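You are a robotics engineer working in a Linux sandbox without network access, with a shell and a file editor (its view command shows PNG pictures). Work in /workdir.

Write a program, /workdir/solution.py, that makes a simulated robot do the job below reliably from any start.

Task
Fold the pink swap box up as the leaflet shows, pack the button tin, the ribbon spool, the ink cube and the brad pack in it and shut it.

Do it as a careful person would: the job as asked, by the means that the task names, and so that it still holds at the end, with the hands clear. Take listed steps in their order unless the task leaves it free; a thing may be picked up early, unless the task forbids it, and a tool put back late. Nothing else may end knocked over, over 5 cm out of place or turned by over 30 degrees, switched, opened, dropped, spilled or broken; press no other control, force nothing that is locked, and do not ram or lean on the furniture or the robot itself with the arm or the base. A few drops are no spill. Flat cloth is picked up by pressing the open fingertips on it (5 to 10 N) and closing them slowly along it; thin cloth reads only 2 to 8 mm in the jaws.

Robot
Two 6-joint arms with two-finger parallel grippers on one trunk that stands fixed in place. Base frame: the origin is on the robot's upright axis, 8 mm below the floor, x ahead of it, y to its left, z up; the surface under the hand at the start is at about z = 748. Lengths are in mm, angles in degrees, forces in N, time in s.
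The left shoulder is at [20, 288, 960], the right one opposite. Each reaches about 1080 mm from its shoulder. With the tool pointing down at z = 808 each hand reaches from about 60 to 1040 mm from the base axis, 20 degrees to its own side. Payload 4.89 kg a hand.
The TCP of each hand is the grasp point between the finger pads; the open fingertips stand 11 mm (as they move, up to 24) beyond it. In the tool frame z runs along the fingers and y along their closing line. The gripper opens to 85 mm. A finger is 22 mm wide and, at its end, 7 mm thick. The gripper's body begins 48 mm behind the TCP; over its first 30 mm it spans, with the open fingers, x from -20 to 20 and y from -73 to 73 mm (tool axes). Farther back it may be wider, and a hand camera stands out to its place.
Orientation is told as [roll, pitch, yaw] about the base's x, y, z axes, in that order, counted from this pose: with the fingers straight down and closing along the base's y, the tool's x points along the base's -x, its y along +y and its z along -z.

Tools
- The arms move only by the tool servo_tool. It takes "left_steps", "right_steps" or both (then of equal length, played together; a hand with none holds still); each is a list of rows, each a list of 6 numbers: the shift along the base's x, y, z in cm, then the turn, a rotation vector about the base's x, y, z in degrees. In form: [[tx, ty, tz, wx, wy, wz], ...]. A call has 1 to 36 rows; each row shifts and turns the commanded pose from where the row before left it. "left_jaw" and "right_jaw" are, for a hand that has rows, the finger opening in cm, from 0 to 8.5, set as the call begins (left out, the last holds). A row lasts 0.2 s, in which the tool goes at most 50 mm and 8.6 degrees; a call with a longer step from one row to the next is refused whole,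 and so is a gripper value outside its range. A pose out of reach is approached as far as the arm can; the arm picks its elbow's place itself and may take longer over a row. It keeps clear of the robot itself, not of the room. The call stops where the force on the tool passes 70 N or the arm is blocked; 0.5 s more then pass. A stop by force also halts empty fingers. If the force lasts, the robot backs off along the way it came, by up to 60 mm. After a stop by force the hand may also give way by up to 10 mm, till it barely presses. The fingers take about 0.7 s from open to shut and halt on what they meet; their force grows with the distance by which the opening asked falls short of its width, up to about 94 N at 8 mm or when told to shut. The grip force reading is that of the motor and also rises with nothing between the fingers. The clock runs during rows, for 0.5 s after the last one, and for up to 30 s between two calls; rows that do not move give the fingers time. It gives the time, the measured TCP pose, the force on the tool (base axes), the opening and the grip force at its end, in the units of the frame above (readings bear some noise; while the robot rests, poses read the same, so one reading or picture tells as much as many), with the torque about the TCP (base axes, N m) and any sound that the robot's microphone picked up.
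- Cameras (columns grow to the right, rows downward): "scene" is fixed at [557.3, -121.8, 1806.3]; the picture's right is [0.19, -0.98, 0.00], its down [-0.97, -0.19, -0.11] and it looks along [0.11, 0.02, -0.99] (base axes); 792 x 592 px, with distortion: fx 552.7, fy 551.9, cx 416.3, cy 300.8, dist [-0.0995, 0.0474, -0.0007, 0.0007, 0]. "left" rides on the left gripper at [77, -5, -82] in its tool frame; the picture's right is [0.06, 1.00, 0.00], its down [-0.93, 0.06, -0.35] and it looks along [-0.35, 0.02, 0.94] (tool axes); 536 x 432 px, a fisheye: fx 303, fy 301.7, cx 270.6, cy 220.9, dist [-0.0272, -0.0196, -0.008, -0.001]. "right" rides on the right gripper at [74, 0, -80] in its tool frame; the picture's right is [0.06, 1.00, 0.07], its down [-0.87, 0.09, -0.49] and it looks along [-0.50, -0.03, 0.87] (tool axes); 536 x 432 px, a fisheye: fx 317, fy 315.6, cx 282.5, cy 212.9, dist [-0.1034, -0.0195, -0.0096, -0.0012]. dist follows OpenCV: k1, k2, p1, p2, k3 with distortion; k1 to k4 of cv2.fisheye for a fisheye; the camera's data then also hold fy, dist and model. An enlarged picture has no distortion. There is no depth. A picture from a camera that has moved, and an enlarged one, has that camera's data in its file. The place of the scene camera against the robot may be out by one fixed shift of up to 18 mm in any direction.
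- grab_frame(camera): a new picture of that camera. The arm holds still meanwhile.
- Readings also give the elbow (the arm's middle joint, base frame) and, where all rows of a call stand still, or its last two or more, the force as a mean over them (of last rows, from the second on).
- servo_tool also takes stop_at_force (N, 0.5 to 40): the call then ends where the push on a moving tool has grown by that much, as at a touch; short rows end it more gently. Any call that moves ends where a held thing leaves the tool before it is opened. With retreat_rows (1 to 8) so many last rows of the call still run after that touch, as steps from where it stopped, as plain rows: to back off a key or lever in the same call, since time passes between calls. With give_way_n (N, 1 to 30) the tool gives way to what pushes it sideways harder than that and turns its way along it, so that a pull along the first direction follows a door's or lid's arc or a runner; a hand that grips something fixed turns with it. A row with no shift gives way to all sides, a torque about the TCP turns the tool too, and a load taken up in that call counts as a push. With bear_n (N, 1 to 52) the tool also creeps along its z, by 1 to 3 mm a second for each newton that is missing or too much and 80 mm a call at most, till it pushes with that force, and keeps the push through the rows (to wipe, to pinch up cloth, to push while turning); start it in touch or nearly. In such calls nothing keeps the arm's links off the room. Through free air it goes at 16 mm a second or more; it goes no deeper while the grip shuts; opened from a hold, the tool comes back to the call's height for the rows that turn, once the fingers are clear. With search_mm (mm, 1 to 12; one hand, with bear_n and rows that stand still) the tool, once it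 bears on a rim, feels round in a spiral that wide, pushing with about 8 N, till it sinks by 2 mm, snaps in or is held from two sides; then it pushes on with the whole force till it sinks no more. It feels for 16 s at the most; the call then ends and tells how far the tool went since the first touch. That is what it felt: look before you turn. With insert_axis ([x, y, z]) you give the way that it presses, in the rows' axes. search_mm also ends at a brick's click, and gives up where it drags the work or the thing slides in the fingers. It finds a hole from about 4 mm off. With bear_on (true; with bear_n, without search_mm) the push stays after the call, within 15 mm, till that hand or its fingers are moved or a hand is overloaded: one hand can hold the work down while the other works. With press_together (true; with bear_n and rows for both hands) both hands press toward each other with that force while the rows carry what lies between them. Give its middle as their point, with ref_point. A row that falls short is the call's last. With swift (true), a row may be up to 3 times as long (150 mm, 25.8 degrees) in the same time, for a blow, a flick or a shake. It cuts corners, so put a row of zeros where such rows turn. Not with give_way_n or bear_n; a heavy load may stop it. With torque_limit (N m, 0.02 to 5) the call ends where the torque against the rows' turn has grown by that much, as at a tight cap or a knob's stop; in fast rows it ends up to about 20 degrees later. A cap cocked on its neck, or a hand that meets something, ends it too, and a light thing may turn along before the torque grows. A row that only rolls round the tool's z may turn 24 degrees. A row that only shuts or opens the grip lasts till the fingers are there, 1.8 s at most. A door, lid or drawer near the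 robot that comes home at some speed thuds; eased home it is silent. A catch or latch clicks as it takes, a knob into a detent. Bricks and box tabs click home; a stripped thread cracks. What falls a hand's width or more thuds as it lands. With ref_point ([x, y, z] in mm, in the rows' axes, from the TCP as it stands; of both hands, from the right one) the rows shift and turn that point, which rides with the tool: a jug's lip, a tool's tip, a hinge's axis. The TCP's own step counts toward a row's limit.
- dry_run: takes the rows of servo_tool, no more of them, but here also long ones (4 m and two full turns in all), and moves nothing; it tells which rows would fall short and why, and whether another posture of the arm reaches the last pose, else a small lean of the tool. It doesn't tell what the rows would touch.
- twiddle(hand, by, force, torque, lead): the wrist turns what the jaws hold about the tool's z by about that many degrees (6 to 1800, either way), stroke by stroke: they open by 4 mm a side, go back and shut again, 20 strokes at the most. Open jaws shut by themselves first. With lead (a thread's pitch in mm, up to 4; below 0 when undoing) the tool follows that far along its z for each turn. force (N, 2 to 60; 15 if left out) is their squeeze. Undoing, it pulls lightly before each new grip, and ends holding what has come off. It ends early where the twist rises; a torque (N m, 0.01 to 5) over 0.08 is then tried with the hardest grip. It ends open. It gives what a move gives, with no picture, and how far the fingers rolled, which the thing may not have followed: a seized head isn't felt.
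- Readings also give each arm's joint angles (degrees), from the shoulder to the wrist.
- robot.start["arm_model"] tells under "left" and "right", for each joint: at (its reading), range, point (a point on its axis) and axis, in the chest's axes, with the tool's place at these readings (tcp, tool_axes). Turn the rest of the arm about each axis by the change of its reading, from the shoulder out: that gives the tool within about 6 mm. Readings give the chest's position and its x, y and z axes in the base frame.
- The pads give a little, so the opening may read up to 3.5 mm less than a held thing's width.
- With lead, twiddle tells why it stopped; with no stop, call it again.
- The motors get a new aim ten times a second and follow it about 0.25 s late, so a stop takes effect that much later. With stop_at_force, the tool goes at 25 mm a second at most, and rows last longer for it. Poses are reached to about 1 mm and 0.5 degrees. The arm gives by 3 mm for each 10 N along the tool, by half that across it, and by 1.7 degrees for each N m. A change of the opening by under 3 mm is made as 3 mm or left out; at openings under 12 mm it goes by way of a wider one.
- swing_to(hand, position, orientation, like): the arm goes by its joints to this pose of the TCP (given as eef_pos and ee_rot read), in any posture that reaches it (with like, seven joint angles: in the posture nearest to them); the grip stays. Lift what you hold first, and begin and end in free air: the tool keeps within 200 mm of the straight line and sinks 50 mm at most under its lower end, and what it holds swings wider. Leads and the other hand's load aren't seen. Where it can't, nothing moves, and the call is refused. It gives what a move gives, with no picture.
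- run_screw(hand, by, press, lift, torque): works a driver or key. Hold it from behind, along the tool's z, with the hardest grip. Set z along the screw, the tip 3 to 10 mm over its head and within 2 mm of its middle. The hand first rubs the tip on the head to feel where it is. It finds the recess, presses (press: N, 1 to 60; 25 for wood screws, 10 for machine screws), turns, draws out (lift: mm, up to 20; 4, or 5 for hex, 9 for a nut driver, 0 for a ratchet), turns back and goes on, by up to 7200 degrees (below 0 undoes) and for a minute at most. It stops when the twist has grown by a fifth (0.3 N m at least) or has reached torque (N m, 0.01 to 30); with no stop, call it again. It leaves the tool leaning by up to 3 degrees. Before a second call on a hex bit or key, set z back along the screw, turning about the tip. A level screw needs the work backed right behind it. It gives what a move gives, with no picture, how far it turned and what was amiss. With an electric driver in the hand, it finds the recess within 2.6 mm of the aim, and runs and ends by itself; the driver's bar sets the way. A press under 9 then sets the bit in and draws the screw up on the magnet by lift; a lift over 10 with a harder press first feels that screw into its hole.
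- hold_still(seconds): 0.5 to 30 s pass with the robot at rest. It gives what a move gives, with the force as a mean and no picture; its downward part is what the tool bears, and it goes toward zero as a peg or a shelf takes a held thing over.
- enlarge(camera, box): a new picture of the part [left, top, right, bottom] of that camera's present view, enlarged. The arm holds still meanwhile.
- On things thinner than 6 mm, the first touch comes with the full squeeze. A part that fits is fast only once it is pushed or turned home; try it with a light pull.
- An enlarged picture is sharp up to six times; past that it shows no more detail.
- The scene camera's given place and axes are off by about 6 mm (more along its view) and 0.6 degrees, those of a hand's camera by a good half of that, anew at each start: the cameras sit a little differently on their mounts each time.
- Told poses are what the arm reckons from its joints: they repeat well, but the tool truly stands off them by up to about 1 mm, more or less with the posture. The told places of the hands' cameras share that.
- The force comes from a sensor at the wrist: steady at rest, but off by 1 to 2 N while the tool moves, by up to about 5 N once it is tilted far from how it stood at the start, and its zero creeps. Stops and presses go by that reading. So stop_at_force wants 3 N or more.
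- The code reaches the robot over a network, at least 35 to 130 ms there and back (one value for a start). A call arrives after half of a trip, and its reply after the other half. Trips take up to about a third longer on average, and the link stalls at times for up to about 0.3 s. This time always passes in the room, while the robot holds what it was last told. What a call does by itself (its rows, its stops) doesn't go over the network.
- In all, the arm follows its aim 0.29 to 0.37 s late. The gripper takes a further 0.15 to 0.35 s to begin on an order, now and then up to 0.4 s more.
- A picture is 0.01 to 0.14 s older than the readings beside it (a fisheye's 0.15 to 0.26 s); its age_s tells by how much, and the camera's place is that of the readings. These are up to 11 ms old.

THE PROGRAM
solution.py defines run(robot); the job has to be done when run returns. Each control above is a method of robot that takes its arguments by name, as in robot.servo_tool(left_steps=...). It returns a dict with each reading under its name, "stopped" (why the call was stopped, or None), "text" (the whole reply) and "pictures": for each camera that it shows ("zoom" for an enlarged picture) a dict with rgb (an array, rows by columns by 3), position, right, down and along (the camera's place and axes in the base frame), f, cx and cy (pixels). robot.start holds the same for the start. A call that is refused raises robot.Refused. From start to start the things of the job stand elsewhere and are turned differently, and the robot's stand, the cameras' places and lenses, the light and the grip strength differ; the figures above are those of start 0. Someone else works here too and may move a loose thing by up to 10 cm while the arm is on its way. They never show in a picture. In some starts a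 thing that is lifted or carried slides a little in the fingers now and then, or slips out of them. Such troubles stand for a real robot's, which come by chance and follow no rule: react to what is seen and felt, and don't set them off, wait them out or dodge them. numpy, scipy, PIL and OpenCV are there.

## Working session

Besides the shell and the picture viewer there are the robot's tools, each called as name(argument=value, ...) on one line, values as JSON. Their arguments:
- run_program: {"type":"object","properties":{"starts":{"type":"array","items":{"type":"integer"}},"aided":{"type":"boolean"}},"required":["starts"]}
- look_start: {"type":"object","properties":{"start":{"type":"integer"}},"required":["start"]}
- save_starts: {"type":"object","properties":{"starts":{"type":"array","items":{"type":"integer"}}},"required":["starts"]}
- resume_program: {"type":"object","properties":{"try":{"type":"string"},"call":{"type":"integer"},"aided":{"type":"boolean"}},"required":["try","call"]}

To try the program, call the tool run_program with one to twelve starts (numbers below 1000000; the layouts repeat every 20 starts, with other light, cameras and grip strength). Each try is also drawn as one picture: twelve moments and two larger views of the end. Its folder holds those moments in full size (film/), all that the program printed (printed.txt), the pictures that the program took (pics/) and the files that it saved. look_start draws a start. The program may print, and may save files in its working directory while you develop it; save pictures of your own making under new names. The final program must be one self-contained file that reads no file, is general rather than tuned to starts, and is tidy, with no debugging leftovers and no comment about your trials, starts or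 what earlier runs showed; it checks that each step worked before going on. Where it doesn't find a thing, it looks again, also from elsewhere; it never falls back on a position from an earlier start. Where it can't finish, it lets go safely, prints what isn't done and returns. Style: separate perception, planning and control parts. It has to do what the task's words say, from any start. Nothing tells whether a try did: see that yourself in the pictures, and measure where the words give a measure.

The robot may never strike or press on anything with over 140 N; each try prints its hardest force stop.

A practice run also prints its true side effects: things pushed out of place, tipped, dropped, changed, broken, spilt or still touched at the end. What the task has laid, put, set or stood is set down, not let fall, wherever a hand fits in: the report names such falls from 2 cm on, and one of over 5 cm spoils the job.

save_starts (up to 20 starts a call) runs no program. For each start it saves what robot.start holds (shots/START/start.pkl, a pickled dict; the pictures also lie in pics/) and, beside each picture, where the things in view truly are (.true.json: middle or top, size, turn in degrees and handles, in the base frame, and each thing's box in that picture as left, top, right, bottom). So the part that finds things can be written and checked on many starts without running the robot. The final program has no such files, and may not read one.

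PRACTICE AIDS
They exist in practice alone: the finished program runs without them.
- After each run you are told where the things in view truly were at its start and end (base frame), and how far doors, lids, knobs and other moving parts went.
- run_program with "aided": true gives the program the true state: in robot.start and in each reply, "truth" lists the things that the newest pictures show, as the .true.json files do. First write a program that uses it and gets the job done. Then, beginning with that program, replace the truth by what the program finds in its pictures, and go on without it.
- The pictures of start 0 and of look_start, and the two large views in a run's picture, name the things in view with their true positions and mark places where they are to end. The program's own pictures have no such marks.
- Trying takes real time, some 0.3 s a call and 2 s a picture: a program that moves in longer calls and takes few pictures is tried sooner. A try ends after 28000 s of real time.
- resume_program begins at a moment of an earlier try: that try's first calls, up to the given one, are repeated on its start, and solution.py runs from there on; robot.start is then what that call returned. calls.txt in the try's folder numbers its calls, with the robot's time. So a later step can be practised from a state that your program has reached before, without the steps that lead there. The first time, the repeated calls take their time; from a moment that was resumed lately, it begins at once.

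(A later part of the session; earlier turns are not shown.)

run_program(starts=[480,481,482,483,484,485,486,487,488,489])

```text
start 480: the program ran to its end; ended at 772 s after 426 calls; force stops 0; side effects: none; picture: runs/128_start480/film.png
truly, at the start (base frame, mm): pink swap box middle [647.0, 40.0, 749.0], turned -36.0 degrees; button tin middle [781.0, -318.0, 763.0], turned -160.0 degrees; pink swap box inside top [648.0, 41.0, 751.0], turned -36.0 degrees; ribbon spool middle [644.0, -390.0, 763.0], turned 150.0 degrees; ink cube middle [686.0, -268.0, 763.0], turned -159.0 degrees; brad pack middle [728.0, -400.0, 762.0], turned 73.0 degrees; pink swap box left front ear middle [490.0, 21.0, 749.0], turned to -0.0 degrees (shut 90.0, open 0.0); pink swap box front wall middle [585.0, -47.0, 749.0], turned to -0.0 degrees (shut 90.0, open 0.0); pink swap box left side middle [553.0, 108.0, 749.0], turned to 0.0 degrees (shut 90.0, open 0.0); pink swap box wall top middle [568.0, -70.0, 749.0], turned to -0.0 degrees (shut 90.0, open 0.0); supplies board middle [711.0, -353.0, 750.0], turned 154.0 degrees; pink swap box inner wall middle [552.0, -92.0, 749.0], turned to -0.0 degrees (shut 90.0, open 0.0); pink swap box left back ear middle [615.0, 194.0, 749.0], turned to 0.0 degrees (shut 90.0, open 0.0); pink swap box back wall middle [710.0, 126.0, 749.0], turned to -0.0 degrees (shut 90.0, open 0.0); pink swap box right front ear middle [679.0, -115.0, 749.0], turned to -0.0 degrees (shut 90.0, open 0.0); pink swap box right side middle [742.0, -28.0, 749.0], turned to 0.0 degrees (shut 90.0, open 0.0)
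truly, at the end (base frame, mm): pink swap box middle [662.0, 35.0, 749.0], turned -35.0 degrees; button tin middle [623.0, 30.0, 761.0], turned -165.0 degrees; pink swap box inside top [663.0, 36.0, 751.0], turned -35.0 degrees; ribbon spool middle [659.0, 81.0, 760.0], turned 145.0 degrees; ink cube middle [673.0, -13.0, 761.0], turned -125.0 degrees; brad pack middle [711.0, 42.0, 759.0], turned 55.0 degrees; pink swap box wall top middle [617.0, -29.0, 799.0], turned to 93.8 degrees (shut 90.0, open 0.0); pink swap box left lid wing middle [596.0, 88.0, 777.0], turned to 97.1 degrees (shut 90.0, open 0.0); pink swap box left side middle [588.0, 88.0, 774.0], turned to 91.4 degrees (shut 90.0, open 0.0); pink swap box front wall middle [615.0, -32.0, 774.0], turned to 89.5 degrees (shut 90.0, open 0.0); pink swap box inner wall middle [619.0, -26.0, 774.0], turned to 85.4 degrees (shut 90.0, open 0.0); pink swap box left front ear middle [566.0, 7.0, 773.0], turned to 89.6 degrees (shut 90.0, open 0.0); pink swap box lid flap middle [621.0, -22.0, 772.0], turned to 84.9 degrees (shut 90.0, open 0.0); pink swap box left back ear middle [656.0, 135.0, 773.0], turned to 89.5 degrees (shut 90.0, open 0.0); pink swap box lid middle [666.0, 41.0, 796.0], turned to 94.8 degrees (shut 90.0, open 0.0); pink swap box back wall middle [710.0, 102.0, 774.0], turned to 87.7 degrees (shut 90.0, open 0.0)
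truly, parts that move: pink swap box left front ear turns from 90 (shut) to 0 (open) degrees: -0 at the start, -76.8 to 149.8 on the way, 89.6 at the end; pink swap box front wall turns from 90 (shut) to 0 (open) degrees: -0 at the start, -0 to 90.5 on the way, 89.5 at the end; pink swap box left side turns from 90 (shut) to 0 (open) degrees: 0 at the start, 0 to 160.3 on the way, 91.4 at the end; pink swap box wall top turns from 90 (shut) to 0 (open) degrees: -0 at the start, -0 to 97.6 on the way, 93.8 at the end; pink swap box inner wall turns from 90 (shut) to 0 (open) degrees: -0 at the start, -0 to 110.3 on the way, 85.4 at the end; pink swap box left back ear turns from 90 (shut) to 0 (open) degrees: 0 at the start, -76.7 to 151.9 on the way, 89.5 at the end; pink swap box back wall turns from 90 (shut) to 0 (open) degrees: -0 at the start, -0 to 90.5 on the way, 87.7 at the end; pink swap box right front ear turns from 90 (shut) to 0 (open) degrees: -0 at the start, -70.4 to 146.6 on the way, 89.6 at the end
The box is folded, packed and shut.

start 481: the program ran to its end; ended at 783 s after 449 calls; force stops 0; side effects: none; picture: runs/128_start481/film.png
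truly, at the start (base frame, mm): pink swap box middle [570.0, 82.0, 737.0], turned 7.0 degrees; button tin middle [551.0, -240.0, 751.0], turned -163.0 degrees; pink swap box inside top [570.0, 84.0, 738.0], turned 7.0 degrees; ribbon spool middle [431.0, -270.0, 751.0], turned -162.0 degrees; ink cube middle [487.0, -202.0, 751.0], turned -45.0 degrees; brad pack middle [519.0, -313.0, 751.0], turned 20.0 degrees; pink swap box right side middle [686.0, 97.0, 737.0], turned to 0.0 degrees (shut 90.0, open 0.0); pink swap box right back ear middle [673.0, 202.0, 737.0], turned to 0.0 degrees (shut 90.0, open 0.0); pink swap box back wall middle [557.0, 188.0, 737.0], turned to -0.0 degrees (shut 90.0, open 0.0); supplies board middle [508.0, -251.0, 738.0], turned 156.0 degrees; pink swap box right front ear middle [699.0, -10.0, 737.0], turned to -0.0 degrees (shut 90.0, open 0.0); pink swap box front wall middle [583.0, -24.0, 737.0], turned to -0.0 degrees (shut 90.0, open 0.0); pink swap box right lid wing middle [650.0, 305.0, 737.0], turned to 0.0 degrees (shut 90.0, open 0.0); pink swap box wall top middle [586.0, -52.0, 737.0], turned to -0.0 degrees (shut 90.0, open 0.0); pink swap box lid middle [544.0, 289.0, 737.0], turned to 0.0 degrees (shut 90.0, open 0.0); pink swap box left side middle [454.0, 68.0, 737.0], turned to 0.0 degrees (shut 90.0, open 0.0)
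truly, at the end (base frame, mm): pink swap box middle [581.0, 91.0, 737.0], turned -54.0 degrees; button tin middle [544.0, 96.0, 748.0], turned -153.0 degrees; pink swap box inside top [583.0, 92.0, 738.0], turned -54.0 degrees; ribbon spool middle [596.0, 139.0, 748.0], turned -155.0 degrees; ink cube middle [578.0, 44.0, 748.0], turned -53.0 degrees; brad pack middle [633.0, 83.0, 748.0], turned 36.0 degrees; pink swap box wall top middle [518.0, 44.0, 787.0], turned to 90.7 degrees (shut 90.0, open 0.0); pink swap box right front ear middle [555.0, -6.0, 762.0], turned to 89.6 degrees (shut 90.0, open 0.0); pink swap box left side middle [527.0, 164.0, 762.0], turned to 90.4 degrees (shut 90.0, open 0.0); pink swap box left lid wing middle [534.0, 162.0, 764.0], turned to 95.5 degrees (shut 90.0, open 0.0); pink swap box front wall middle [515.0, 42.0, 762.0], turned to 89.4 degrees (shut 90.0, open 0.0); pink swap box inner wall middle [521.0, 47.0, 762.0], turned to 88.5 degrees (shut 90.0, open 0.0); pink swap box lid flap middle [525.0, 49.0, 760.0], turned to 85.1 degrees (shut 90.0, open 0.0); pink swap box lid middle [587.0, 95.0, 784.0], turned to 94.6 degrees (shut 90.0, open 0.0); pink swap box left back ear middle [607.0, 188.0, 762.0], turned to 89.5 degrees (shut 90.0, open 0.0); pink swap box right side middle [635.0, 17.0, 762.0], turned to 90.1 degrees (shut 90.0, open 0.0)
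truly, parts that move: pink swap box right side turns from 90 (shut) to 0 (open) degrees: 0 at the start, 0 to 159.2 on the way, 90.1 at the end; pink swap box right back ear turns from 90 (shut) to 0 (open) degrees: 0 at the start, -73 to 148.3 on the way, 89.5 at the end; pink swap box back wall turns from 90 (shut) to 0 (open) degrees: -0 at the start, -0.6 to 90.5 on the way, 87.7 at the end; pink swap box right front ear turns from 90 (shut) to 0 (open) degrees: -0 at the start, -73 to 148.6 on the way, 89.6 at the end; pink swap box front wall turns from 90 (shut) to 0 (open) degrees: -0 at the start, -0 to 90.5 on the way, 89.4 at the end; pink swap box right lid wing turns from 90 (shut) to 0 (open) degrees: 0 at the start, 0 to 166.4 on the way, 96.8 at the end; pink swap box wall top turns from 90 (shut) to 0 (open) degrees: -0 at the start, -0 to 98.3 on the way, 90.7 at the end; pink swap box lid turns from 90 (shut) to 0 (open) degrees: 0 at the start, 0 to 94.7 on the way, 94.6 at the end
The box is folded, packed and shut.

start 482: the program ran to its end; ended at 771 s after 434 calls; force stops 0; side effects: none; picture: runs/128_start482/film.png
truly, at the start (base frame, mm): pink swap box middle [619.0, 73.0, 750.0], turned -22.0 degrees; button tin middle [644.0, -370.0, 765.0], turned 70.0 degrees; pink swap box inside top [620.0, 75.0, 752.0], turned -22.0 degrees; ribbon spool middle [596.0, -256.0, 764.0], turned -110.0 degrees; ink cube middle [679.0, -313.0, 765.0], turned 156.0 degrees; brad pack middle [579.0, -330.0, 764.0], turned -95.0 degrees; pink swap box left side middle [511.0, 117.0, 750.0], turned to 0.0 degrees (shut 90.0, open 0.0); pink swap box back wall middle [659.0, 172.0, 750.0], turned to -0.0 degrees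 (shut 90.0, open 0.0); pink swap box left back ear middle [551.0, 215.0, 750.0], turned to 0.0 degrees (shut 90.0, open 0.0); supplies board middle [641.0, -311.0, 752.0], turned 66.0 degrees; pink swap box front wall middle [579.0, -26.0, 750.0], turned to -0.0 degrees (shut 90.0, open 0.0); pink swap box left front ear middle [470.0, 18.0, 750.0], turned to -0.0 degrees (shut 90.0, open 0.0); pink swap box right side middle [727.0, 29.0, 750.0], turned to 0.0 degrees (shut 90.0, open 0.0); pink swap box wall top middle [568.0, -52.0, 750.0], turned to -0.0 degrees (shut 90.0, open 0.0); pink swap box lid middle [698.0, 266.0, 750.0], turned to 0.0 degrees (shut 90.0, open 0.0); pink swap box left lid wing middle [601.0, 309.0, 750.0], turned to 0.0 degrees (shut 90.0, open 0.0)
truly, at the end (base frame, mm): pink swap box middle [638.0, 77.0, 750.0], turned -37.0 degrees; button tin middle [597.0, 72.0, 762.0], turned 94.0 degrees; pink swap box inside top [639.0, 79.0, 752.0], turned -37.0 degrees; ribbon spool middle [636.0, 126.0, 761.0], turned -117.0 degrees; ink cube middle [646.0, 33.0, 762.0], turned 143.0 degrees; brad pack middle [687.0, 84.0, 760.0], turned -127.0 degrees; pink swap box wall top middle [591.0, 15.0, 800.0], turned to 91.0 degrees (shut 90.0, open 0.0); pink swap box left lid wing middle [574.0, 132.0, 778.0], turned to 97.0 degrees (shut 90.0, open 0.0); pink swap box left side middle [566.0, 132.0, 775.0], turned to 91.5 degrees (shut 90.0, open 0.0); pink swap box front wall middle [589.0, 12.0, 775.0], turned to 89.4 degrees (shut 90.0, open 0.0); pink swap box inner wall middle [593.0, 18.0, 775.0], turned to 88.2 degrees (shut 90.0, open 0.0); pink swap box lid flap middle [596.0, 21.0, 773.0], turned to 85.0 degrees (shut 90.0, open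 0.0); pink swap box left front ear middle [542.0, 52.0, 774.0], turned to 89.6 degrees (shut 90.0, open 0.0); pink swap box left back ear middle [636.0, 178.0, 774.0], turned to 89.5 degrees (shut 90.0, open 0.0); pink swap box lid middle [643.0, 83.0, 797.0], turned to 94.7 degrees (shut 90.0, open 0.0); pink swap box back wall middle [688.0, 143.0, 775.0], turned to 87.7 degrees (shut 90.0, open 0.0)
truly, parts that move: pink swap box left side turns from 90 (shut) to 0 (open) degrees: 0 at the start, 0 to 159.9 on the way, 91.5 at the end; pink swap box back wall turns from 90 (shut) to 0 (open) degrees: -0 at the start, -0.3 to 90.5 on the way, 87.7 at the end; pink swap box left back ear turns from 90 (shut) to 0 (open) degrees: 0 at the start, -75.2 to 152.9 on the way, 89.5 at the end; pink swap box front wall turns from 90 (shut) to 0 (open) degrees: -0 at the start, -0 to 90.5 on the way, 89.4 at the end; pink swap box left front ear turns from 90 (shut) to 0 (open) degrees: -0 at the start, -75.2 to 149.2 on the way, 89.6 at the end; pink swap box right side turns from 90 (shut) to 0 (open) degrees: 0 at the start, 0 to 159.3 on the way, 90 at the end; pink swap box wall top turns from 90 (shut) to 0 (open) degrees: -0 at the start, -0 to 98.1 on the way, 91 at the end; pink swap box lid turns from 90 (shut) to 0 (open) degrees: 0 at the start, 0 to 94.7 on the way, 94.7 at the end
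The box is folded, packed and shut.

start 483: the program ran to its end; ended at 844 s after 484 calls; force stops 0; side effects: none; picture: runs/128_start483/film.png
truly, at the start (base frame, mm): pink swap box middle [583.0, 54.0, 750.0], turned -56.0 degrees; button tin middle [498.0, -277.0, 764.0], turned -164.0 degrees; pink swap box inside top [585.0, 55.0, 752.0], turned -56.0 degrees; ribbon spool middle [620.0, -291.0, 764.0], turned 59.0 degrees; ink cube middle [562.0, -307.0, 765.0], turned 2.0 degrees; brad pack middle [530.0, -212.0, 764.0], turned -130.0 degrees; pink swap box right side middle [648.0, -43.0, 750.0], turned to 0.0 degrees (shut 90.0, open 0.0); pink swap box back wall middle [672.0, 113.0, 750.0], turned to -0.0 degrees (shut 90.0, open 0.0); pink swap box right back ear middle [736.0, 16.0, 750.0], turned to 0.0 degrees (shut 90.0, open 0.0); pink swap box front wall middle [494.0, -5.0, 750.0], turned to -0.0 degrees (shut 90.0, open 0.0); pink swap box right front ear middle [558.0, -103.0, 750.0], turned to -0.0 degrees (shut 90.0, open 0.0); pink swap box left side middle [519.0, 151.0, 750.0], turned to 0.0 degrees (shut 90.0, open 0.0); pink swap box lid middle [757.0, 169.0, 750.0], turned to 0.0 degrees (shut 90.0, open 0.0); pink swap box right lid wing middle [818.0, 82.0, 750.0], turned to 0.0 degrees (shut 90.0, open 0.0); pink swap box wall top middle [471.0, -21.0, 750.0], turned to -0.0 degrees (shut 90.0, open 0.0); pink swap box left back ear middle [607.0, 210.0, 750.0], turned to 0.0 degrees (shut 90.0, open 0.0)
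truly, at the end (base frame, mm): pink swap box middle [586.0, 25.0, 750.0], turned -42.0 degrees; button tin middle [548.0, 25.0, 761.0], turned -147.0 degrees; pink swap box inside top [587.0, 26.0, 752.0], turned -42.0 degrees; ribbon spool middle [594.0, 79.0, 761.0], turned 77.0 degrees; ink cube middle [593.0, -20.0, 762.0], turned -41.0 degrees; brad pack middle [639.0, 30.0, 761.0], turned -133.0 degrees; pink swap box wall top middle [533.0, -33.0, 800.0], turned to 89.9 degrees (shut 90.0, open 0.0); pink swap box left lid wing middle [526.0, 86.0, 778.0], turned to 94.5 degrees (shut 90.0, open 0.0); pink swap box left side middle [519.0, 87.0, 775.0], turned to 90.7 degrees (shut 90.0, open 0.0); pink swap box front wall middle [531.0, -35.0, 775.0], turned to 89.4 degrees (shut 90.0, open 0.0); pink swap box inner wall middle [536.0, -30.0, 776.0], turned to 89.3 degrees (shut 90.0, open 0.0); pink swap box lid flap middle [539.0, -27.0, 774.0], turned to 85.2 degrees (shut 90.0, open 0.0); pink swap box left back ear middle [593.0, 125.0, 775.0], turned to 89.5 degrees (shut 90.0, open 0.0); pink swap box left front ear middle [488.0, 9.0, 775.0], turned to 89.6 degrees (shut 90.0, open 0.0); pink swap box lid middle [591.0, 30.0, 797.0], turned to 94.5 degrees (shut 90.0, open 0.0); pink swap box back wall middle [642.0, 86.0, 775.0], turned to 87.6 degrees (shut 90.0, open 0.0)
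truly, parts that move: pink swap box right side turns from 90 (shut) to 0 (open) degrees: 0 at the start, 0 to 159 on the way, 90.6 at the end; pink swap box back wall turns from 90 (shut) to 0 (open) degrees: -0 at the start, -0.6 to 87.6 on the way, 87.6 at the end; pink swap box right back ear turns from 90 (shut) to 0 (open) degrees: 0 at the start, -72.3 to 155.3 on the way, 89.5 at the end; pink swap box front wall turns from 90 (shut) to 0 (open) degrees: -0 at the start, -0 to 90.5 on the way, 89.4 at the end; pink swap box right front ear turns from 90 (shut) to 0 (open) degrees: -0 at the start, -72.4 to 148.5 on the way, 89.6 at the end; pink swap box left side turns from 90 (shut) to 0 (open) degrees: 0 at the start, 0 to 159.6 on the way, 90.7 at the end; pink swap box lid turns from 90 (shut) to 0 (open) degrees: 0 at the start, 0 to 94.5 on the way, 94.5 at the end; pink swap box right lid wing turns from 90 (shut) to 0 (open) degrees: 0 at the start, 0 to 161.9 on the way, 94.2 at the end
The box is folded, packed and shut.

start 484: the program ran to its end; ended at 791 s after 443 calls; force stops 0; side effects: none; picture: runs/128_start484/film.png
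truly, at the start (base frame, mm): pink swap box middle [565.0, 141.0, 734.0], turned -13.0 degrees; button tin middle [577.0, -287.0, 748.0], turned 39.0 degrees; pink swap box inside top [566.0, 143.0, 736.0], turned -13.0 degrees; ribbon spool middle [639.0, -171.0, 749.0], turned -131.0 degrees; ink cube middle [648.0, -253.0, 748.0], turned 100.0 degrees; brad pack middle [554.0, -194.0, 748.0], turned -144.0 degrees; pink swap box left side middle [452.0, 168.0, 734.0], turned to 0.0 degrees (shut 90.0, open 0.0); pink swap box back wall middle [590.0, 245.0, 734.0], turned to -0.0 degrees (shut 90.0, open 0.0); pink swap box left back ear middle [476.0, 271.0, 734.0], turned to 0.0 degrees (shut 90.0, open 0.0); pink swap box front wall middle [541.0, 37.0, 734.0], turned to -0.0 degrees (shut 90.0, open 0.0); pink swap box left front ear middle [427.0, 63.0, 734.0], turned to -0.0 degrees (shut 90.0, open 0.0); pink swap box right side middle [679.0, 114.0, 734.0], turned to 0.0 degrees (shut 90.0, open 0.0); pink swap box wall top middle [534.0, 9.0, 734.0], turned to -0.0 degrees (shut 90.0, open 0.0); pink swap box right back ear middle [703.0, 218.0, 734.0], turned to 0.0 degrees (shut 90.0, open 0.0); pink swap box lid middle [613.0, 344.0, 734.0], turned to 0.0 degrees (shut 90.0, open 0.0); pink swap box inner wall middle [528.0, -18.0, 734.0], turned to -0.0 degrees (shut 90.0, open 0.0)
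truly, at the end (base frame, mm): pink swap box middle [583.0, 144.0, 734.0], turned -42.0 degrees; button tin middle [545.0, 141.0, 745.0], turned 27.0 degrees; pink swap box inside top [584.0, 145.0, 736.0], turned -42.0 degrees; ribbon spool middle [585.0, 189.0, 746.0], turned -143.0 degrees; ink cube middle [591.0, 94.0, 745.0], turned 138.0 degrees; brad pack middle [634.0, 145.0, 745.0], turned -131.0 degrees; pink swap box wall top middle [531.0, 85.0, 784.0], turned to 88.8 degrees (shut 90.0, open 0.0); pink swap box left lid wing middle [523.0, 204.0, 762.0], turned to 95.6 degrees (shut 90.0, open 0.0); pink swap box left side middle [515.0, 204.0, 759.0], turned to 91.4 degrees (shut 90.0, open 0.0); pink swap box right front ear middle [577.0, 44.0, 759.0], turned to 89.6 degrees (shut 90.0, open 0.0); pink swap box front wall middle [528.0, 83.0, 759.0], turned to 89.4 degrees (shut 90.0, open 0.0); pink swap box inner wall middle [533.0, 88.0, 760.0], turned to 90.4 degrees (shut 90.0, open 0.0); pink swap box lid flap middle [536.0, 91.0, 758.0], turned to 85.4 degrees (shut 90.0, open 0.0); pink swap box left back ear middle [589.0, 244.0, 758.0], turned to 89.5 degrees (shut 90.0, open 0.0); pink swap box lid middle [588.0, 149.0, 782.0], turned to 94.3 degrees (shut 90.0, open 0.0); pink swap box right lid wing middle [649.0, 90.0, 762.0], turned to 95.9 degrees (shut 90.0, open 0.0)
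truly, parts that move: pink swap box left side turns from 90 (shut) to 0 (open) degrees: 0 at the start, 0 to 159.5 on the way, 91.4 at the end; pink swap box back wall turns from 90 (shut) to 0 (open) degrees: -0 at the start, -0.5 to 90.5 on the way, 87.6 at the end; pink swap box left back ear turns from 90 (shut) to 0 (open) degrees: 0 at the start, -74.1 to 158.9 on the way, 89.5 at the end; pink swap box front wall turns from 90 (shut) to 0 (open) degrees: -0 at the start, -0 to 90.5 on the way, 89.4 at the end; pink swap box left front ear turns from 90 (shut) to 0 (open) degrees: -0 at the start, -74.1 to 151.2 on the way, 89.6 at the end; pink swap box right side turns from 90 (shut) to 0 (open) degrees: 0 at the start, 0 to 158.7 on the way, 90 at the end; pink swap box wall top turns from 90 (shut) to 0 (open) degrees: -0 at the start, -0 to 98.7 on the way, 88.8 at the end; pink swap box right back ear turns from 90 (shut) to 0 (open) degrees: 0 at the start, -71.5 to 150.6 on the way, 89.5 at the end
The box is folded, packed and shut.

start 485: the program ran to its end; ended at 836 s after 497 calls; force stops 0; side effects: none; picture: runs/128_start485/film.png
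truly, at the start (base frame, mm): pink swap box middle [506.0, -50.0, 750.0], turned -35.0 degrees; button tin middle [501.0, -291.0, 765.0], turned -13.0 degrees; pink swap box inside top [507.0, -49.0, 752.0], turned -35.0 degrees; ribbon spool middle [617.0, -351.0, 764.0], turned 139.0 degrees; ink cube middle [584.0, -260.0, 764.0], turned -81.0 degrees; brad pack middle [546.0, -365.0, 763.0], turned 142.0 degrees; pink swap box back wall middle [566.0, 38.0, 750.0], turned to -0.0 degrees (shut 90.0, open 0.0); pink swap box right back ear middle [662.0, -29.0, 750.0], turned to 0.0 degrees (shut 90.0, open 0.0); pink swap box lid middle [624.0, 121.0, 750.0], turned to 0.0 degrees (shut 90.0, open 0.0); pink swap box right lid wing middle [713.0, 63.0, 750.0], turned to 0.0 degrees (shut 90.0, open 0.0); pink swap box right side middle [602.0, -117.0, 750.0], turned to 0.0 degrees (shut 90.0, open 0.0); pink swap box left back ear middle [470.0, 104.0, 750.0], turned to 0.0 degrees (shut 90.0, open 0.0); pink swap box left lid wing middle [539.0, 184.0, 750.0], turned to 0.0 degrees (shut 90.0, open 0.0); pink swap box lid flap middle [679.0, 201.0, 750.0], turned to 0.0 degrees (shut 90.0, open 0.0); pink swap box left side middle [410.0, 16.0, 750.0], turned to 0.0 degrees (shut 90.0, open 0.0); pink swap box front wall middle [445.0, -138.0, 750.0], turned to -0.0 degrees (shut 90.0, open 0.0)
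truly, at the end (base frame, mm): pink swap box middle [530.0, -35.0, 750.0], turned -21.0 degrees; button tin middle [494.0, -46.0, 762.0], turned -40.0 degrees; pink swap box inside top [530.0, -33.0, 752.0], turned -21.0 degrees; ribbon spool middle [514.0, 13.0, 761.0], turned 147.0 degrees; ink cube middle [552.0, -73.0, 761.0], turned -112.0 degrees; brad pack middle [577.0, -11.0, 760.0], turned 68.0 degrees; pink swap box wall top middle [501.0, -108.0, 800.0], turned to 92.6 degrees (shut 90.0, open 0.0); pink swap box left back ear middle [499.0, 62.0, 775.0], turned to 89.5 degrees (shut 90.0, open 0.0); pink swap box left front ear middle [443.0, -85.0, 775.0], turned to 89.6 degrees (shut 90.0, open 0.0); pink swap box front wall middle [500.0, -111.0, 775.0], turned to 89.4 degrees (shut 90.0, open 0.0); pink swap box inner wall middle [503.0, -104.0, 775.0], turned to 86.6 degrees (shut 90.0, open 0.0); pink swap box left lid wing middle [452.0, 0.0, 778.0], turned to 95.5 degrees (shut 90.0, open 0.0); pink swap box lid flap middle [504.0, -100.0, 774.0], turned to 85.8 degrees (shut 90.0, open 0.0); pink swap box left side middle [444.0, -2.0, 775.0], turned to 90.0 degrees (shut 90.0, open 0.0); pink swap box lid middle [532.0, -28.0, 798.0], turned to 94.0 degrees (shut 90.0, open 0.0); pink swap box back wall middle [559.0, 42.0, 775.0], turned to 88.1 degrees (shut 90.0, open 0.0)
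truly, parts that move: pink swap box back wall turns from 90 (shut) to 0 (open) degrees: -0 at the start, -0.4 to 90.5 on the way, 88.1 at the end; pink swap box right back ear turns from 90 (shut) to 0 (open) degrees: 0 at the start, -72.5 to 151.5 on the way, 89.5 at the end; pink swap box lid turns from 90 (shut) to 0 (open) degrees: 0 at the start, 0 to 94 on the way, 94 at the end; pink swap box right lid wing turns from 90 (shut) to 0 (open) degrees: 0 at the start, 0 to 159 on the way, 91.7 at the end; pink swap box right side turns from 90 (shut) to 0 (open) degrees: 0 at the start, 0 to 159 on the way, 91.3 at the end; pink swap box left back ear turns from 90 (shut) to 0 (open) degrees: 0 at the start, -73.9 to 149.9 on the way, 89.5 at the end; pink swap box left lid wing turns from 90 (shut) to 0 (open) degrees: 0 at the start, 0 to 166.5 on the way, 95.5 at the end; pink swap box lid flap turns from 90 (shut) to 0 (open) degrees: 0 at the start, -2.9 to 120 on the way, 85.8 at the end
The box is folded, packed and shut.

start 486: the program ran to its end; ended at 804 s after 451 calls; force stops 0; side effects: none; picture: runs/128_start486/film.png
truly, at the start (base frame, mm): pink swap box middle [611.0, -58.0, 740.0], turned -109.0 degrees; button tin middle [693.0, -408.0, 753.0], turned -71.0 degrees; pink swap box inside top [612.0, -59.0, 741.0], turned -109.0 degrees; ribbon spool middle [616.0, -286.0, 753.0], turned 48.0 degrees; ink cube middle [629.0, -364.0, 754.0], turned 37.0 degrees; brad pack middle [698.0, -310.0, 752.0], turned -52.0 degrees; pink swap box front wall middle [510.0, -23.0, 740.0], turned to -0.0 degrees (shut 90.0, open 0.0); pink swap box wall top middle [483.0, -14.0, 740.0], turned to -0.0 degrees (shut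 90.0, open 0.0); pink swap box left front ear middle [547.0, 87.0, 740.0], turned to -0.0 degrees (shut 90.0, open 0.0); pink swap box inner wall middle [457.0, -5.0, 740.0], turned to -0.0 degrees (shut 90.0, open 0.0); pink swap box left side middle [649.0, 52.0, 740.0], turned to 0.0 degrees (shut 90.0, open 0.0); pink swap box right front ear middle [471.0, -133.0, 740.0], turned to -0.0 degrees (shut 90.0, open 0.0); pink swap box right side middle [573.0, -168.0, 740.0], turned to 0.0 degrees (shut 90.0, open 0.0); pink swap box back wall middle [712.0, -93.0, 740.0], turned to -0.0 degrees (shut 90.0, open 0.0); pink swap box left back ear middle [749.0, 17.0, 740.0], turned to 0.0 degrees (shut 90.0, open 0.0); pink swap box right back ear middle [673.0, -203.0, 740.0], turned to 0.0 degrees (shut 90.0, open 0.0)
truly, at the end (base frame, mm): pink swap box middle [577.0, -37.0, 740.0], turned -48.0 degrees; button tin middle [539.0, -32.0, 750.0], turned -58.0 degrees; pink swap box inside top [578.0, -36.0, 741.0], turned -48.0 degrees; ribbon spool middle [583.0, 11.0, 751.0], turned 60.0 degrees; ink cube middle [577.0, -84.0, 751.0], turned 42.0 degrees; brad pack middle [627.0, -39.0, 750.0], turned -138.0 degrees; pink swap box wall top middle [519.0, -90.0, 789.0], turned to 92.9 degrees (shut 90.0, open 0.0); pink swap box left lid wing middle [523.0, 30.0, 767.0], turned to 92.0 degrees (shut 90.0, open 0.0); pink swap box left side middle [516.0, 31.0, 765.0], turned to 90.6 degrees (shut 90.0, open 0.0); pink swap box front wall middle [516.0, -92.0, 765.0], turned to 89.4 degrees (shut 90.0, open 0.0); pink swap box inner wall middle [522.0, -87.0, 765.0], turned to 86.2 degrees (shut 90.0, open 0.0); pink swap box lid flap middle [525.0, -84.0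, 763.0], turned to 85.1 degrees (shut 90.0, open 0.0); pink swap box left back ear middle [593.0, 63.0, 764.0], turned to 89.5 degrees (shut 90.0, open 0.0); pink swap box left front ear middle [477.0, -44.0, 764.0], turned to 89.6 degrees (shut 90.0, open 0.0); pink swap box lid middle [582.0, -32.0, 787.0], turned to 94.6 degrees (shut 90.0, open 0.0); pink swap box back wall middle [638.0, 19.0, 765.0], turned to 87.7 degrees (shut 90.0, open 0.0)
truly, parts that move: pink swap box front wall turns from 90 (shut) to 0 (open) degrees: -0 at the start, -0 to 90.5 on the way, 89.4 at the end; pink swap box wall top turns from 90 (shut) to 0 (open) degrees: -0 at the start, -0 to 98.4 on the way, 92.9 at the end; pink swap box left front ear turns from 90 (shut) to 0 (open) degrees: -0 at the start, -74.5 to 148.8 on the way, 89.6 at the end; pink swap box inner wall turns from 90 (shut) to 0 (open) degrees: -0 at the start, -0 to 111.7 on the way, 86.2 at the end; pink swap box left side turns from 90 (shut) to 0 (open) degrees: 0 at the start, 0 to 159.6 on the way, 90.6 at the end; pink swap box right front ear turns from 90 (shut) to 0 (open) degrees: -0 at the start, -75.4 to 149.2 on the way, 89.6 at the end; pink swap box right side turns from 90 (shut) to 0 (open) degrees: 0 at the start, 0 to 159.9 on the way, 91.5 at the end; pink swap box back wall turns from 90 (shut) to 0 (open) degrees: -0 at the start, -0.1 to 89.1 on the way, 87.7 at the end
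The box is folded, packed and shut.

start 487: the program ran to its end; ended at 848 s after 474 calls; force stops 0; side effects: none; picture: runs/128_start487/film.png
truly, at the start (base frame, mm): pink swap box middle [679.0, -21.0, 731.0], turned -33.0 degrees; button tin middle [634.0, -370.0, 745.0], turned -161.0 degrees; pink swap box inside top [680.0, -19.0, 733.0], turned -33.0 degrees; ribbon spool middle [752.0, -381.0, 745.0], turned -21.0 degrees; ink cube middle [744.0, -321.0, 745.0], turned -60.0 degrees; brad pack middle [690.0, -459.0, 745.0], turned -147.0 degrees; pink swap box left back ear middle [640.0, 132.0, 731.0], turned to 0.0 degrees (shut 90.0, open 0.0); pink swap box left side middle [582.0, 43.0, 731.0], turned to 0.0 degrees (shut 90.0, open 0.0); pink swap box back wall middle [738.0, 69.0, 731.0], turned to -0.0 degrees (shut 90.0, open 0.0); pink swap box left lid wing middle [707.0, 214.0, 731.0], turned to 0.0 degrees (shut 90.0, open 0.0); pink swap box lid middle [794.0, 153.0, 731.0], turned to 0.0 degrees (shut 90.0, open 0.0); pink swap box left front ear middle [523.0, -47.0, 731.0], turned to -0.0 degrees (shut 90.0, open 0.0); pink swap box front wall middle [621.0, -110.0, 731.0], turned to -0.0 degrees (shut 90.0, open 0.0); pink swap box right back ear middle [835.0, 4.0, 731.0], turned to 0.0 degrees (shut 90.0, open 0.0); pink swap box right side middle [777.0, -85.0, 731.0], turned to 0.0 degrees (shut 90.0, open 0.0); pink swap box wall top middle [605.0, -134.0, 731.0], turned to -0.0 degrees (shut 90.0, open 0.0)
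truly, at the end (base frame, mm): pink swap box middle [696.0, -12.0, 731.0], turned -34.0 degrees; button tin middle [657.0, -18.0, 742.0], turned -168.0 degrees; pink swap box inside top [697.0, -10.0, 733.0], turned -34.0 degrees; ribbon spool middle [693.0, 37.0, 742.0], turned -24.0 degrees; ink cube middle [710.0, -55.0, 743.0], turned -35.0 degrees; brad pack middle [746.0, -1.0, 742.0], turned -125.0 degrees; pink swap box wall top middle [652.0, -77.0, 781.0], turned to 93.3 degrees (shut 90.0, open 0.0); pink swap box left lid wing middle [628.0, 40.0, 760.0], turned to 95.1 degrees (shut 90.0, open 0.0); pink swap box left side middle [621.0, 40.0, 757.0], turned to 91.4 degrees (shut 90.0, open 0.0); pink swap box front wall middle [650.0, -79.0, 757.0], turned to 89.5 degrees (shut 90.0, open 0.0); pink swap box left front ear middle [601.0, -42.0, 756.0], turned to 89.6 degrees (shut 90.0, open 0.0); pink swap box inner wall middle [654.0, -73.0, 757.0], turned to 85.9 degrees (shut 90.0, open 0.0); pink swap box lid flap middle [656.0, -70.0, 756.0], turned to 85.5 degrees (shut 90.0, open 0.0); pink swap box left back ear middle [689.0, 88.0, 756.0], turned to 89.5 degrees (shut 90.0, open 0.0); pink swap box lid middle [700.0, -6.0, 779.0], turned to 94.3 degrees (shut 90.0, open 0.0); pink swap box back wall middle [743.0, 56.0, 757.0], turned to 87.6 degrees (shut 90.0, open 0.0)
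truly, parts that move: pink swap box left back ear turns from 90 (shut) to 0 (open) degrees: 0 at the start, -74.4 to 150 on the way, 89.5 at the end; pink swap box left side turns from 90 (shut) to 0 (open) degrees: 0 at the start, 0 to 159.6 on the way, 91.4 at the end; pink swap box back wall turns from 90 (shut) to 0 (open) degrees: -0 at the start, -0.2 to 90.5 on the way, 87.6 at the end; pink swap box left lid wing turns from 90 (shut) to 0 (open) degrees: 0 at the start, 0 to 162.6 on the way, 95.1 at the end; pink swap box lid turns from 90 (shut) to 0 (open) degrees: 0 at the start, 0 to 94.3 on the way, 94.3 at the end; pink swap box left front ear turns from 90 (shut) to 0 (open) degrees: -0 at the start, -74.4 to 149.9 on the way, 89.6 at the end; pink swap box front wall turns from 90 (shut) to 0 (open) degrees: -0 at the start, -0 to 90.5 on the way, 89.5 at the end; pink swap box right back ear turns from 90 (shut) to 0 (open) degrees: 0 at the start, -72.2 to 151.7 on the way, 89.5 at the end
The box is folded, packed and shut.

start 488: the program ran to its end; ended at 774 s after 460 calls; force stops 0; side effects: none; picture: runs/128_start488/film.png
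truly, at the start (base frame, mm): pink swap box middle [593.0, -113.0, 751.0], turned -109.0 degrees; button tin middle [682.0, -403.0, 765.0], turned 18.0 degrees; pink swap box inside top [595.0, -114.0, 752.0], turned -109.0 degrees; ribbon spool middle [644.0, -327.0, 765.0], turned -37.0 degrees; ink cube middle [577.0, -334.0, 765.0], turned 96.0 degrees; brad pack middle [583.0, -442.0, 763.0], turned 3.0 degrees; pink swap box front wall middle [492.0, -79.0, 751.0], turned to -0.0 degrees (shut 90.0, open 0.0); pink swap box left side middle [631.0, -3.0, 751.0], turned to 0.0 degrees (shut 90.0, open 0.0); pink swap box wall top middle [465.0, -69.0, 751.0], turned to -0.0 degrees (shut 90.0, open 0.0); pink swap box left front ear middle [529.0, 32.0, 751.0], turned to -0.0 degrees (shut 90.0, open 0.0); pink swap box inner wall middle [439.0, -60.0, 751.0], turned to -0.0 degrees (shut 90.0, open 0.0); pink swap box back wall middle [694.0, -148.0, 751.0], turned to -0.0 degrees (shut 90.0, open 0.0); pink swap box right side middle [555.0, -224.0, 751.0], turned to 0.0 degrees (shut 90.0, open 0.0); pink swap box right front ear middle [453.0, -188.0, 751.0], turned to -0.0 degrees (shut 90.0, open 0.0); pink swap box left back ear middle [731.0, -38.0, 751.0], turned to 0.0 degrees (shut 90.0, open 0.0); pink swap box right back ear middle [655.0, -258.0, 751.0], turned to 0.0 degrees (shut 90.0, open 0.0)
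truly, at the end (base frame, mm): pink swap box middle [580.0, -100.0, 751.0], turned -49.0 degrees; button tin middle [540.0, -97.0, 762.0], turned 30.0 degrees; pink swap box inside top [581.0, -99.0, 752.0], turned -49.0 degrees; ribbon spool middle [586.0, -55.0, 762.0], turned -26.0 degrees; ink cube middle [580.0, -146.0, 762.0], turned 131.0 degrees; brad pack middle [630.0, -105.0, 761.0], turned 40.0 degrees; pink swap box wall top middle [521.0, -152.0, 801.0], turned to 93.3 degrees (shut 90.0, open 0.0); pink swap box left lid wing middle [527.0, -33.0, 779.0], turned to 96.5 degrees (shut 90.0, open 0.0); pink swap box left side middle [520.0, -31.0, 776.0], turned to 90.0 degrees (shut 90.0, open 0.0); pink swap box front wall middle [519.0, -154.0, 776.0], turned to 89.5 degrees (shut 90.0, open 0.0); pink swap box inner wall middle [524.0, -149.0, 776.0], turned to 85.9 degrees (shut 90.0, open 0.0); pink swap box lid flap middle [528.0, -146.0, 775.0], turned to 85.6 degrees (shut 90.0, open 0.0); pink swap box left back ear middle [597.0, 0.0, 776.0], turned to 89.5 degrees (shut 90.0, open 0.0); pink swap box left front ear middle [480.0, -105.0, 776.0], turned to 89.6 degrees (shut 90.0, open 0.0); pink swap box lid middle [585.0, -95.0, 798.0], turned to 94.1 degrees (shut 90.0, open 0.0); pink swap box back wall middle [642.0, -45.0, 776.0], turned to 87.6 degrees (shut 90.0, open 0.0)
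truly, parts that move: pink swap box front wall turns from 90 (shut) to 0 (open) degrees: -0 at the start, -0 to 90.5 on the way, 89.5 at the end; pink swap box left side turns from 90 (shut) to 0 (open) degrees: 0 at the start, 0 to 159.3 on the way, 90 at the end; pink swap box wall top turns from 90 (shut) to 0 (open) degrees: -0 at the start, -0 to 97.6 on the way, 93.3 at the end; pink swap box left front ear turns from 90 (shut) to 0 (open) degrees: -0 at the start, -73.5 to 147.8 on the way, 89.6 at the end; pink swap box inner wall turns from 90 (shut) to 0 (open) degrees: -0 at the start, -0 to 110.1 on the way, 85.9 at the end; pink swap box back wall turns from 90 (shut) to 0 (open) degrees: -0 at the start, -0.4 to 90.5 on the way, 87.6 at the end; pink swap box right side turns from 90 (shut) to 0 (open) degrees: 0 at the start, 0 to 159.9 on the way, 91.4 at the end; pink swap box right front ear turns from 90 (shut) to 0 (open) degrees: -0 at the start, -75.4 to 151.1 on the way, 89.6 at the end
The box is folded, packed and shut.

start 489: the program ran to its end; ended at 886 s after 496 calls; force stops 0; side effects: none; picture: runs/128_start489/film.png
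truly, at the start (base frame, mm): pink swap box middle [544.0, 93.0, 747.0], turned -70.0 degrees; button tin middle [441.0, -205.0, 761.0], turned 14.0 degrees; pink swap box inside top [545.0, 94.0, 748.0], turned -70.0 degrees; ribbon spool middle [474.0, -332.0, 761.0], turned 78.0 degrees; ink cube middle [434.0, -261.0, 761.0], turned -11.0 degrees; brad pack middle [524.0, -224.0, 760.0], turned -120.0 degrees; pink swap box right side middle [583.0, -17.0, 747.0], turned to 0.0 degrees (shut 90.0, open 0.0); pink swap box back wall middle [644.0, 129.0, 747.0], turned to -0.0 degrees (shut 90.0, open 0.0); pink swap box front wall middle [443.0, 57.0, 747.0], turned to -0.0 degrees (shut 90.0, open 0.0); pink swap box right back ear middle [683.0, 19.0, 747.0], turned to 0.0 degrees (shut 90.0, open 0.0); pink swap box right front ear middle [482.0, -53.0, 747.0], turned to -0.0 degrees (shut 90.0, open 0.0); pink swap box wall top middle [417.0, 47.0, 747.0], turned to -0.0 degrees (shut 90.0, open 0.0); pink swap box left side middle [505.0, 203.0, 747.0], turned to 0.0 degrees (shut 90.0, open 0.0); pink swap box inner wall middle [390.0, 38.0, 747.0], turned to -0.0 degrees (shut 90.0, open 0.0); pink swap box left back ear middle [605.0, 238.0, 747.0], turned to 0.0 degrees (shut 90.0, open 0.0); supplies board middle [471.0, -258.0, 748.0], turned -120.0 degrees
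truly, at the end (base frame, mm): pink swap box middle [506.0, 40.0, 747.0], turned -56.0 degrees; button tin middle [467.0, 49.0, 758.0], turned -10.0 degrees; pink swap box inside top [508.0, 41.0, 748.0], turned -56.0 degrees; ribbon spool middle [519.0, 87.0, 758.0], turned 83.0 degrees; ink cube middle [501.0, -4.0, 758.0], turned -55.0 degrees; brad pack middle [557.0, 32.0, 757.0], turned -146.0 degrees; pink swap box wall top middle [442.0, -4.0, 796.0], turned to 92.4 degrees (shut 90.0, open 0.0); pink swap box left lid wing middle [462.0, 113.0, 775.0], turned to 94.1 degrees (shut 90.0, open 0.0); pink swap box left side middle [455.0, 115.0, 772.0], turned to 91.2 degrees (shut 90.0, open 0.0); pink swap box right front ear middle [477.0, -55.0, 771.0], turned to 89.6 degrees (shut 90.0, open 0.0); pink swap box front wall middle [439.0, -6.0, 772.0], turned to 89.4 degrees (shut 90.0, open 0.0); pink swap box inner wall middle [445.0, -2.0, 772.0], turned to 86.8 degrees (shut 90.0, open 0.0); pink swap box lid flap middle [449.0, 1.0, 771.0], turned to 85.5 degrees (shut 90.0, open 0.0); pink swap box left back ear middle [536.0, 137.0, 771.0], turned to 89.5 degrees (shut 90.0, open 0.0); pink swap box lid middle [512.0, 44.0, 794.0], turned to 94.2 degrees (shut 90.0, open 0.0); pink swap box right lid wing middle [558.0, -28.0, 775.0], turned to 94.3 degrees (shut 90.0, open 0.0)
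truly, parts that move: pink swap box right side turns from 90 (shut) to 0 (open) degrees: 0 at the start, 0 to 159 on the way, 90.8 at the end; pink swap box back wall turns from 90 (shut) to 0 (open) degrees: -0 at the start, -0.1 to 90.5 on the way, 87.6 at the end; pink swap box front wall turns from 90 (shut) to 0 (open) degrees: -0 at the start, -0 to 90.5 on the way, 89.4 at the end; pink swap box right back ear turns from 90 (shut) to 0 (open) degrees: 0 at the start, -72.4 to 150.7 on the way, 89.5 at the end; pink swap box right front ear turns from 90 (shut) to 0 (open) degrees: -0 at the start, -72.4 to 148.4 on the way, 89.6 at the end; pink swap box wall top turns from 90 (shut) to 0 (open) degrees: -0 at the start, -0 to 98.5 on the way, 92.4 at the end; pink swap box left side turns from 90 (shut) to 0 (open) degrees: 0 at the start, 0 to 159.4 on the way, 91.2 at the end; pink swap box inner wall turns from 90 (shut) to 0 (open) degrees: -0 at the start, -0 to 113.5 on the way, 86.8 at the end
The box is folded, packed and shut.
```

```bash
cd /workdir && python3 - <<'E'
import glob,cv2,numpy as np,os
ims=[]
for d in sorted(glob.glob('runs/12[78]_start*')):
    z=sorted(glob.glob(d+'/pics/*_zoom.png'))[-2:]
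    for f in z:
        im=cv2.resize(cv2.imread(f),(240,190),interpolation=cv2.INTER_AREA)
        im=(255*np.clip(im/max(60,np.percentile(im,99.5)),0,1)**0.8).astype('uint8')
        cv2.putText(im,d[-3:],(4,16),0,0.55,(0,0,0),3);cv2.putText(im,d[-3:],(4,16),0,0.55,(255,255,255),1)
        ims.append(im)
cv2.imwrite('dev/m.png',np.vstack([np.hstack(ims[i:i+8]) for i in range(0,40,8)]))
E
sed -n '1,3p;330,345p' runs/128_start485/calls.txt | cut -c1-260
```

```text
1 3.1 s servo_tool
2 3.2 s enlarge
3 3.3 s enlarge
330 596.1 s servo_tool
331 597.2 s servo_tool
332 598.8 s servo_tool
333 599.9 s servo_tool
334 602.0 s servo_tool
335 603.2 s servo_tool
336 604.7 s servo_tool
337 606.0 s servo_tool
338 607.4 s servo_tool
339 608.5 s servo_tool
340 610.1 s servo_tool
341 611.2 s servo_tool
342 612.9 s servo_tool
343 614.3 s servo_tool
344 616.0 s servo_tool
345 617.3 s servo_tool
```

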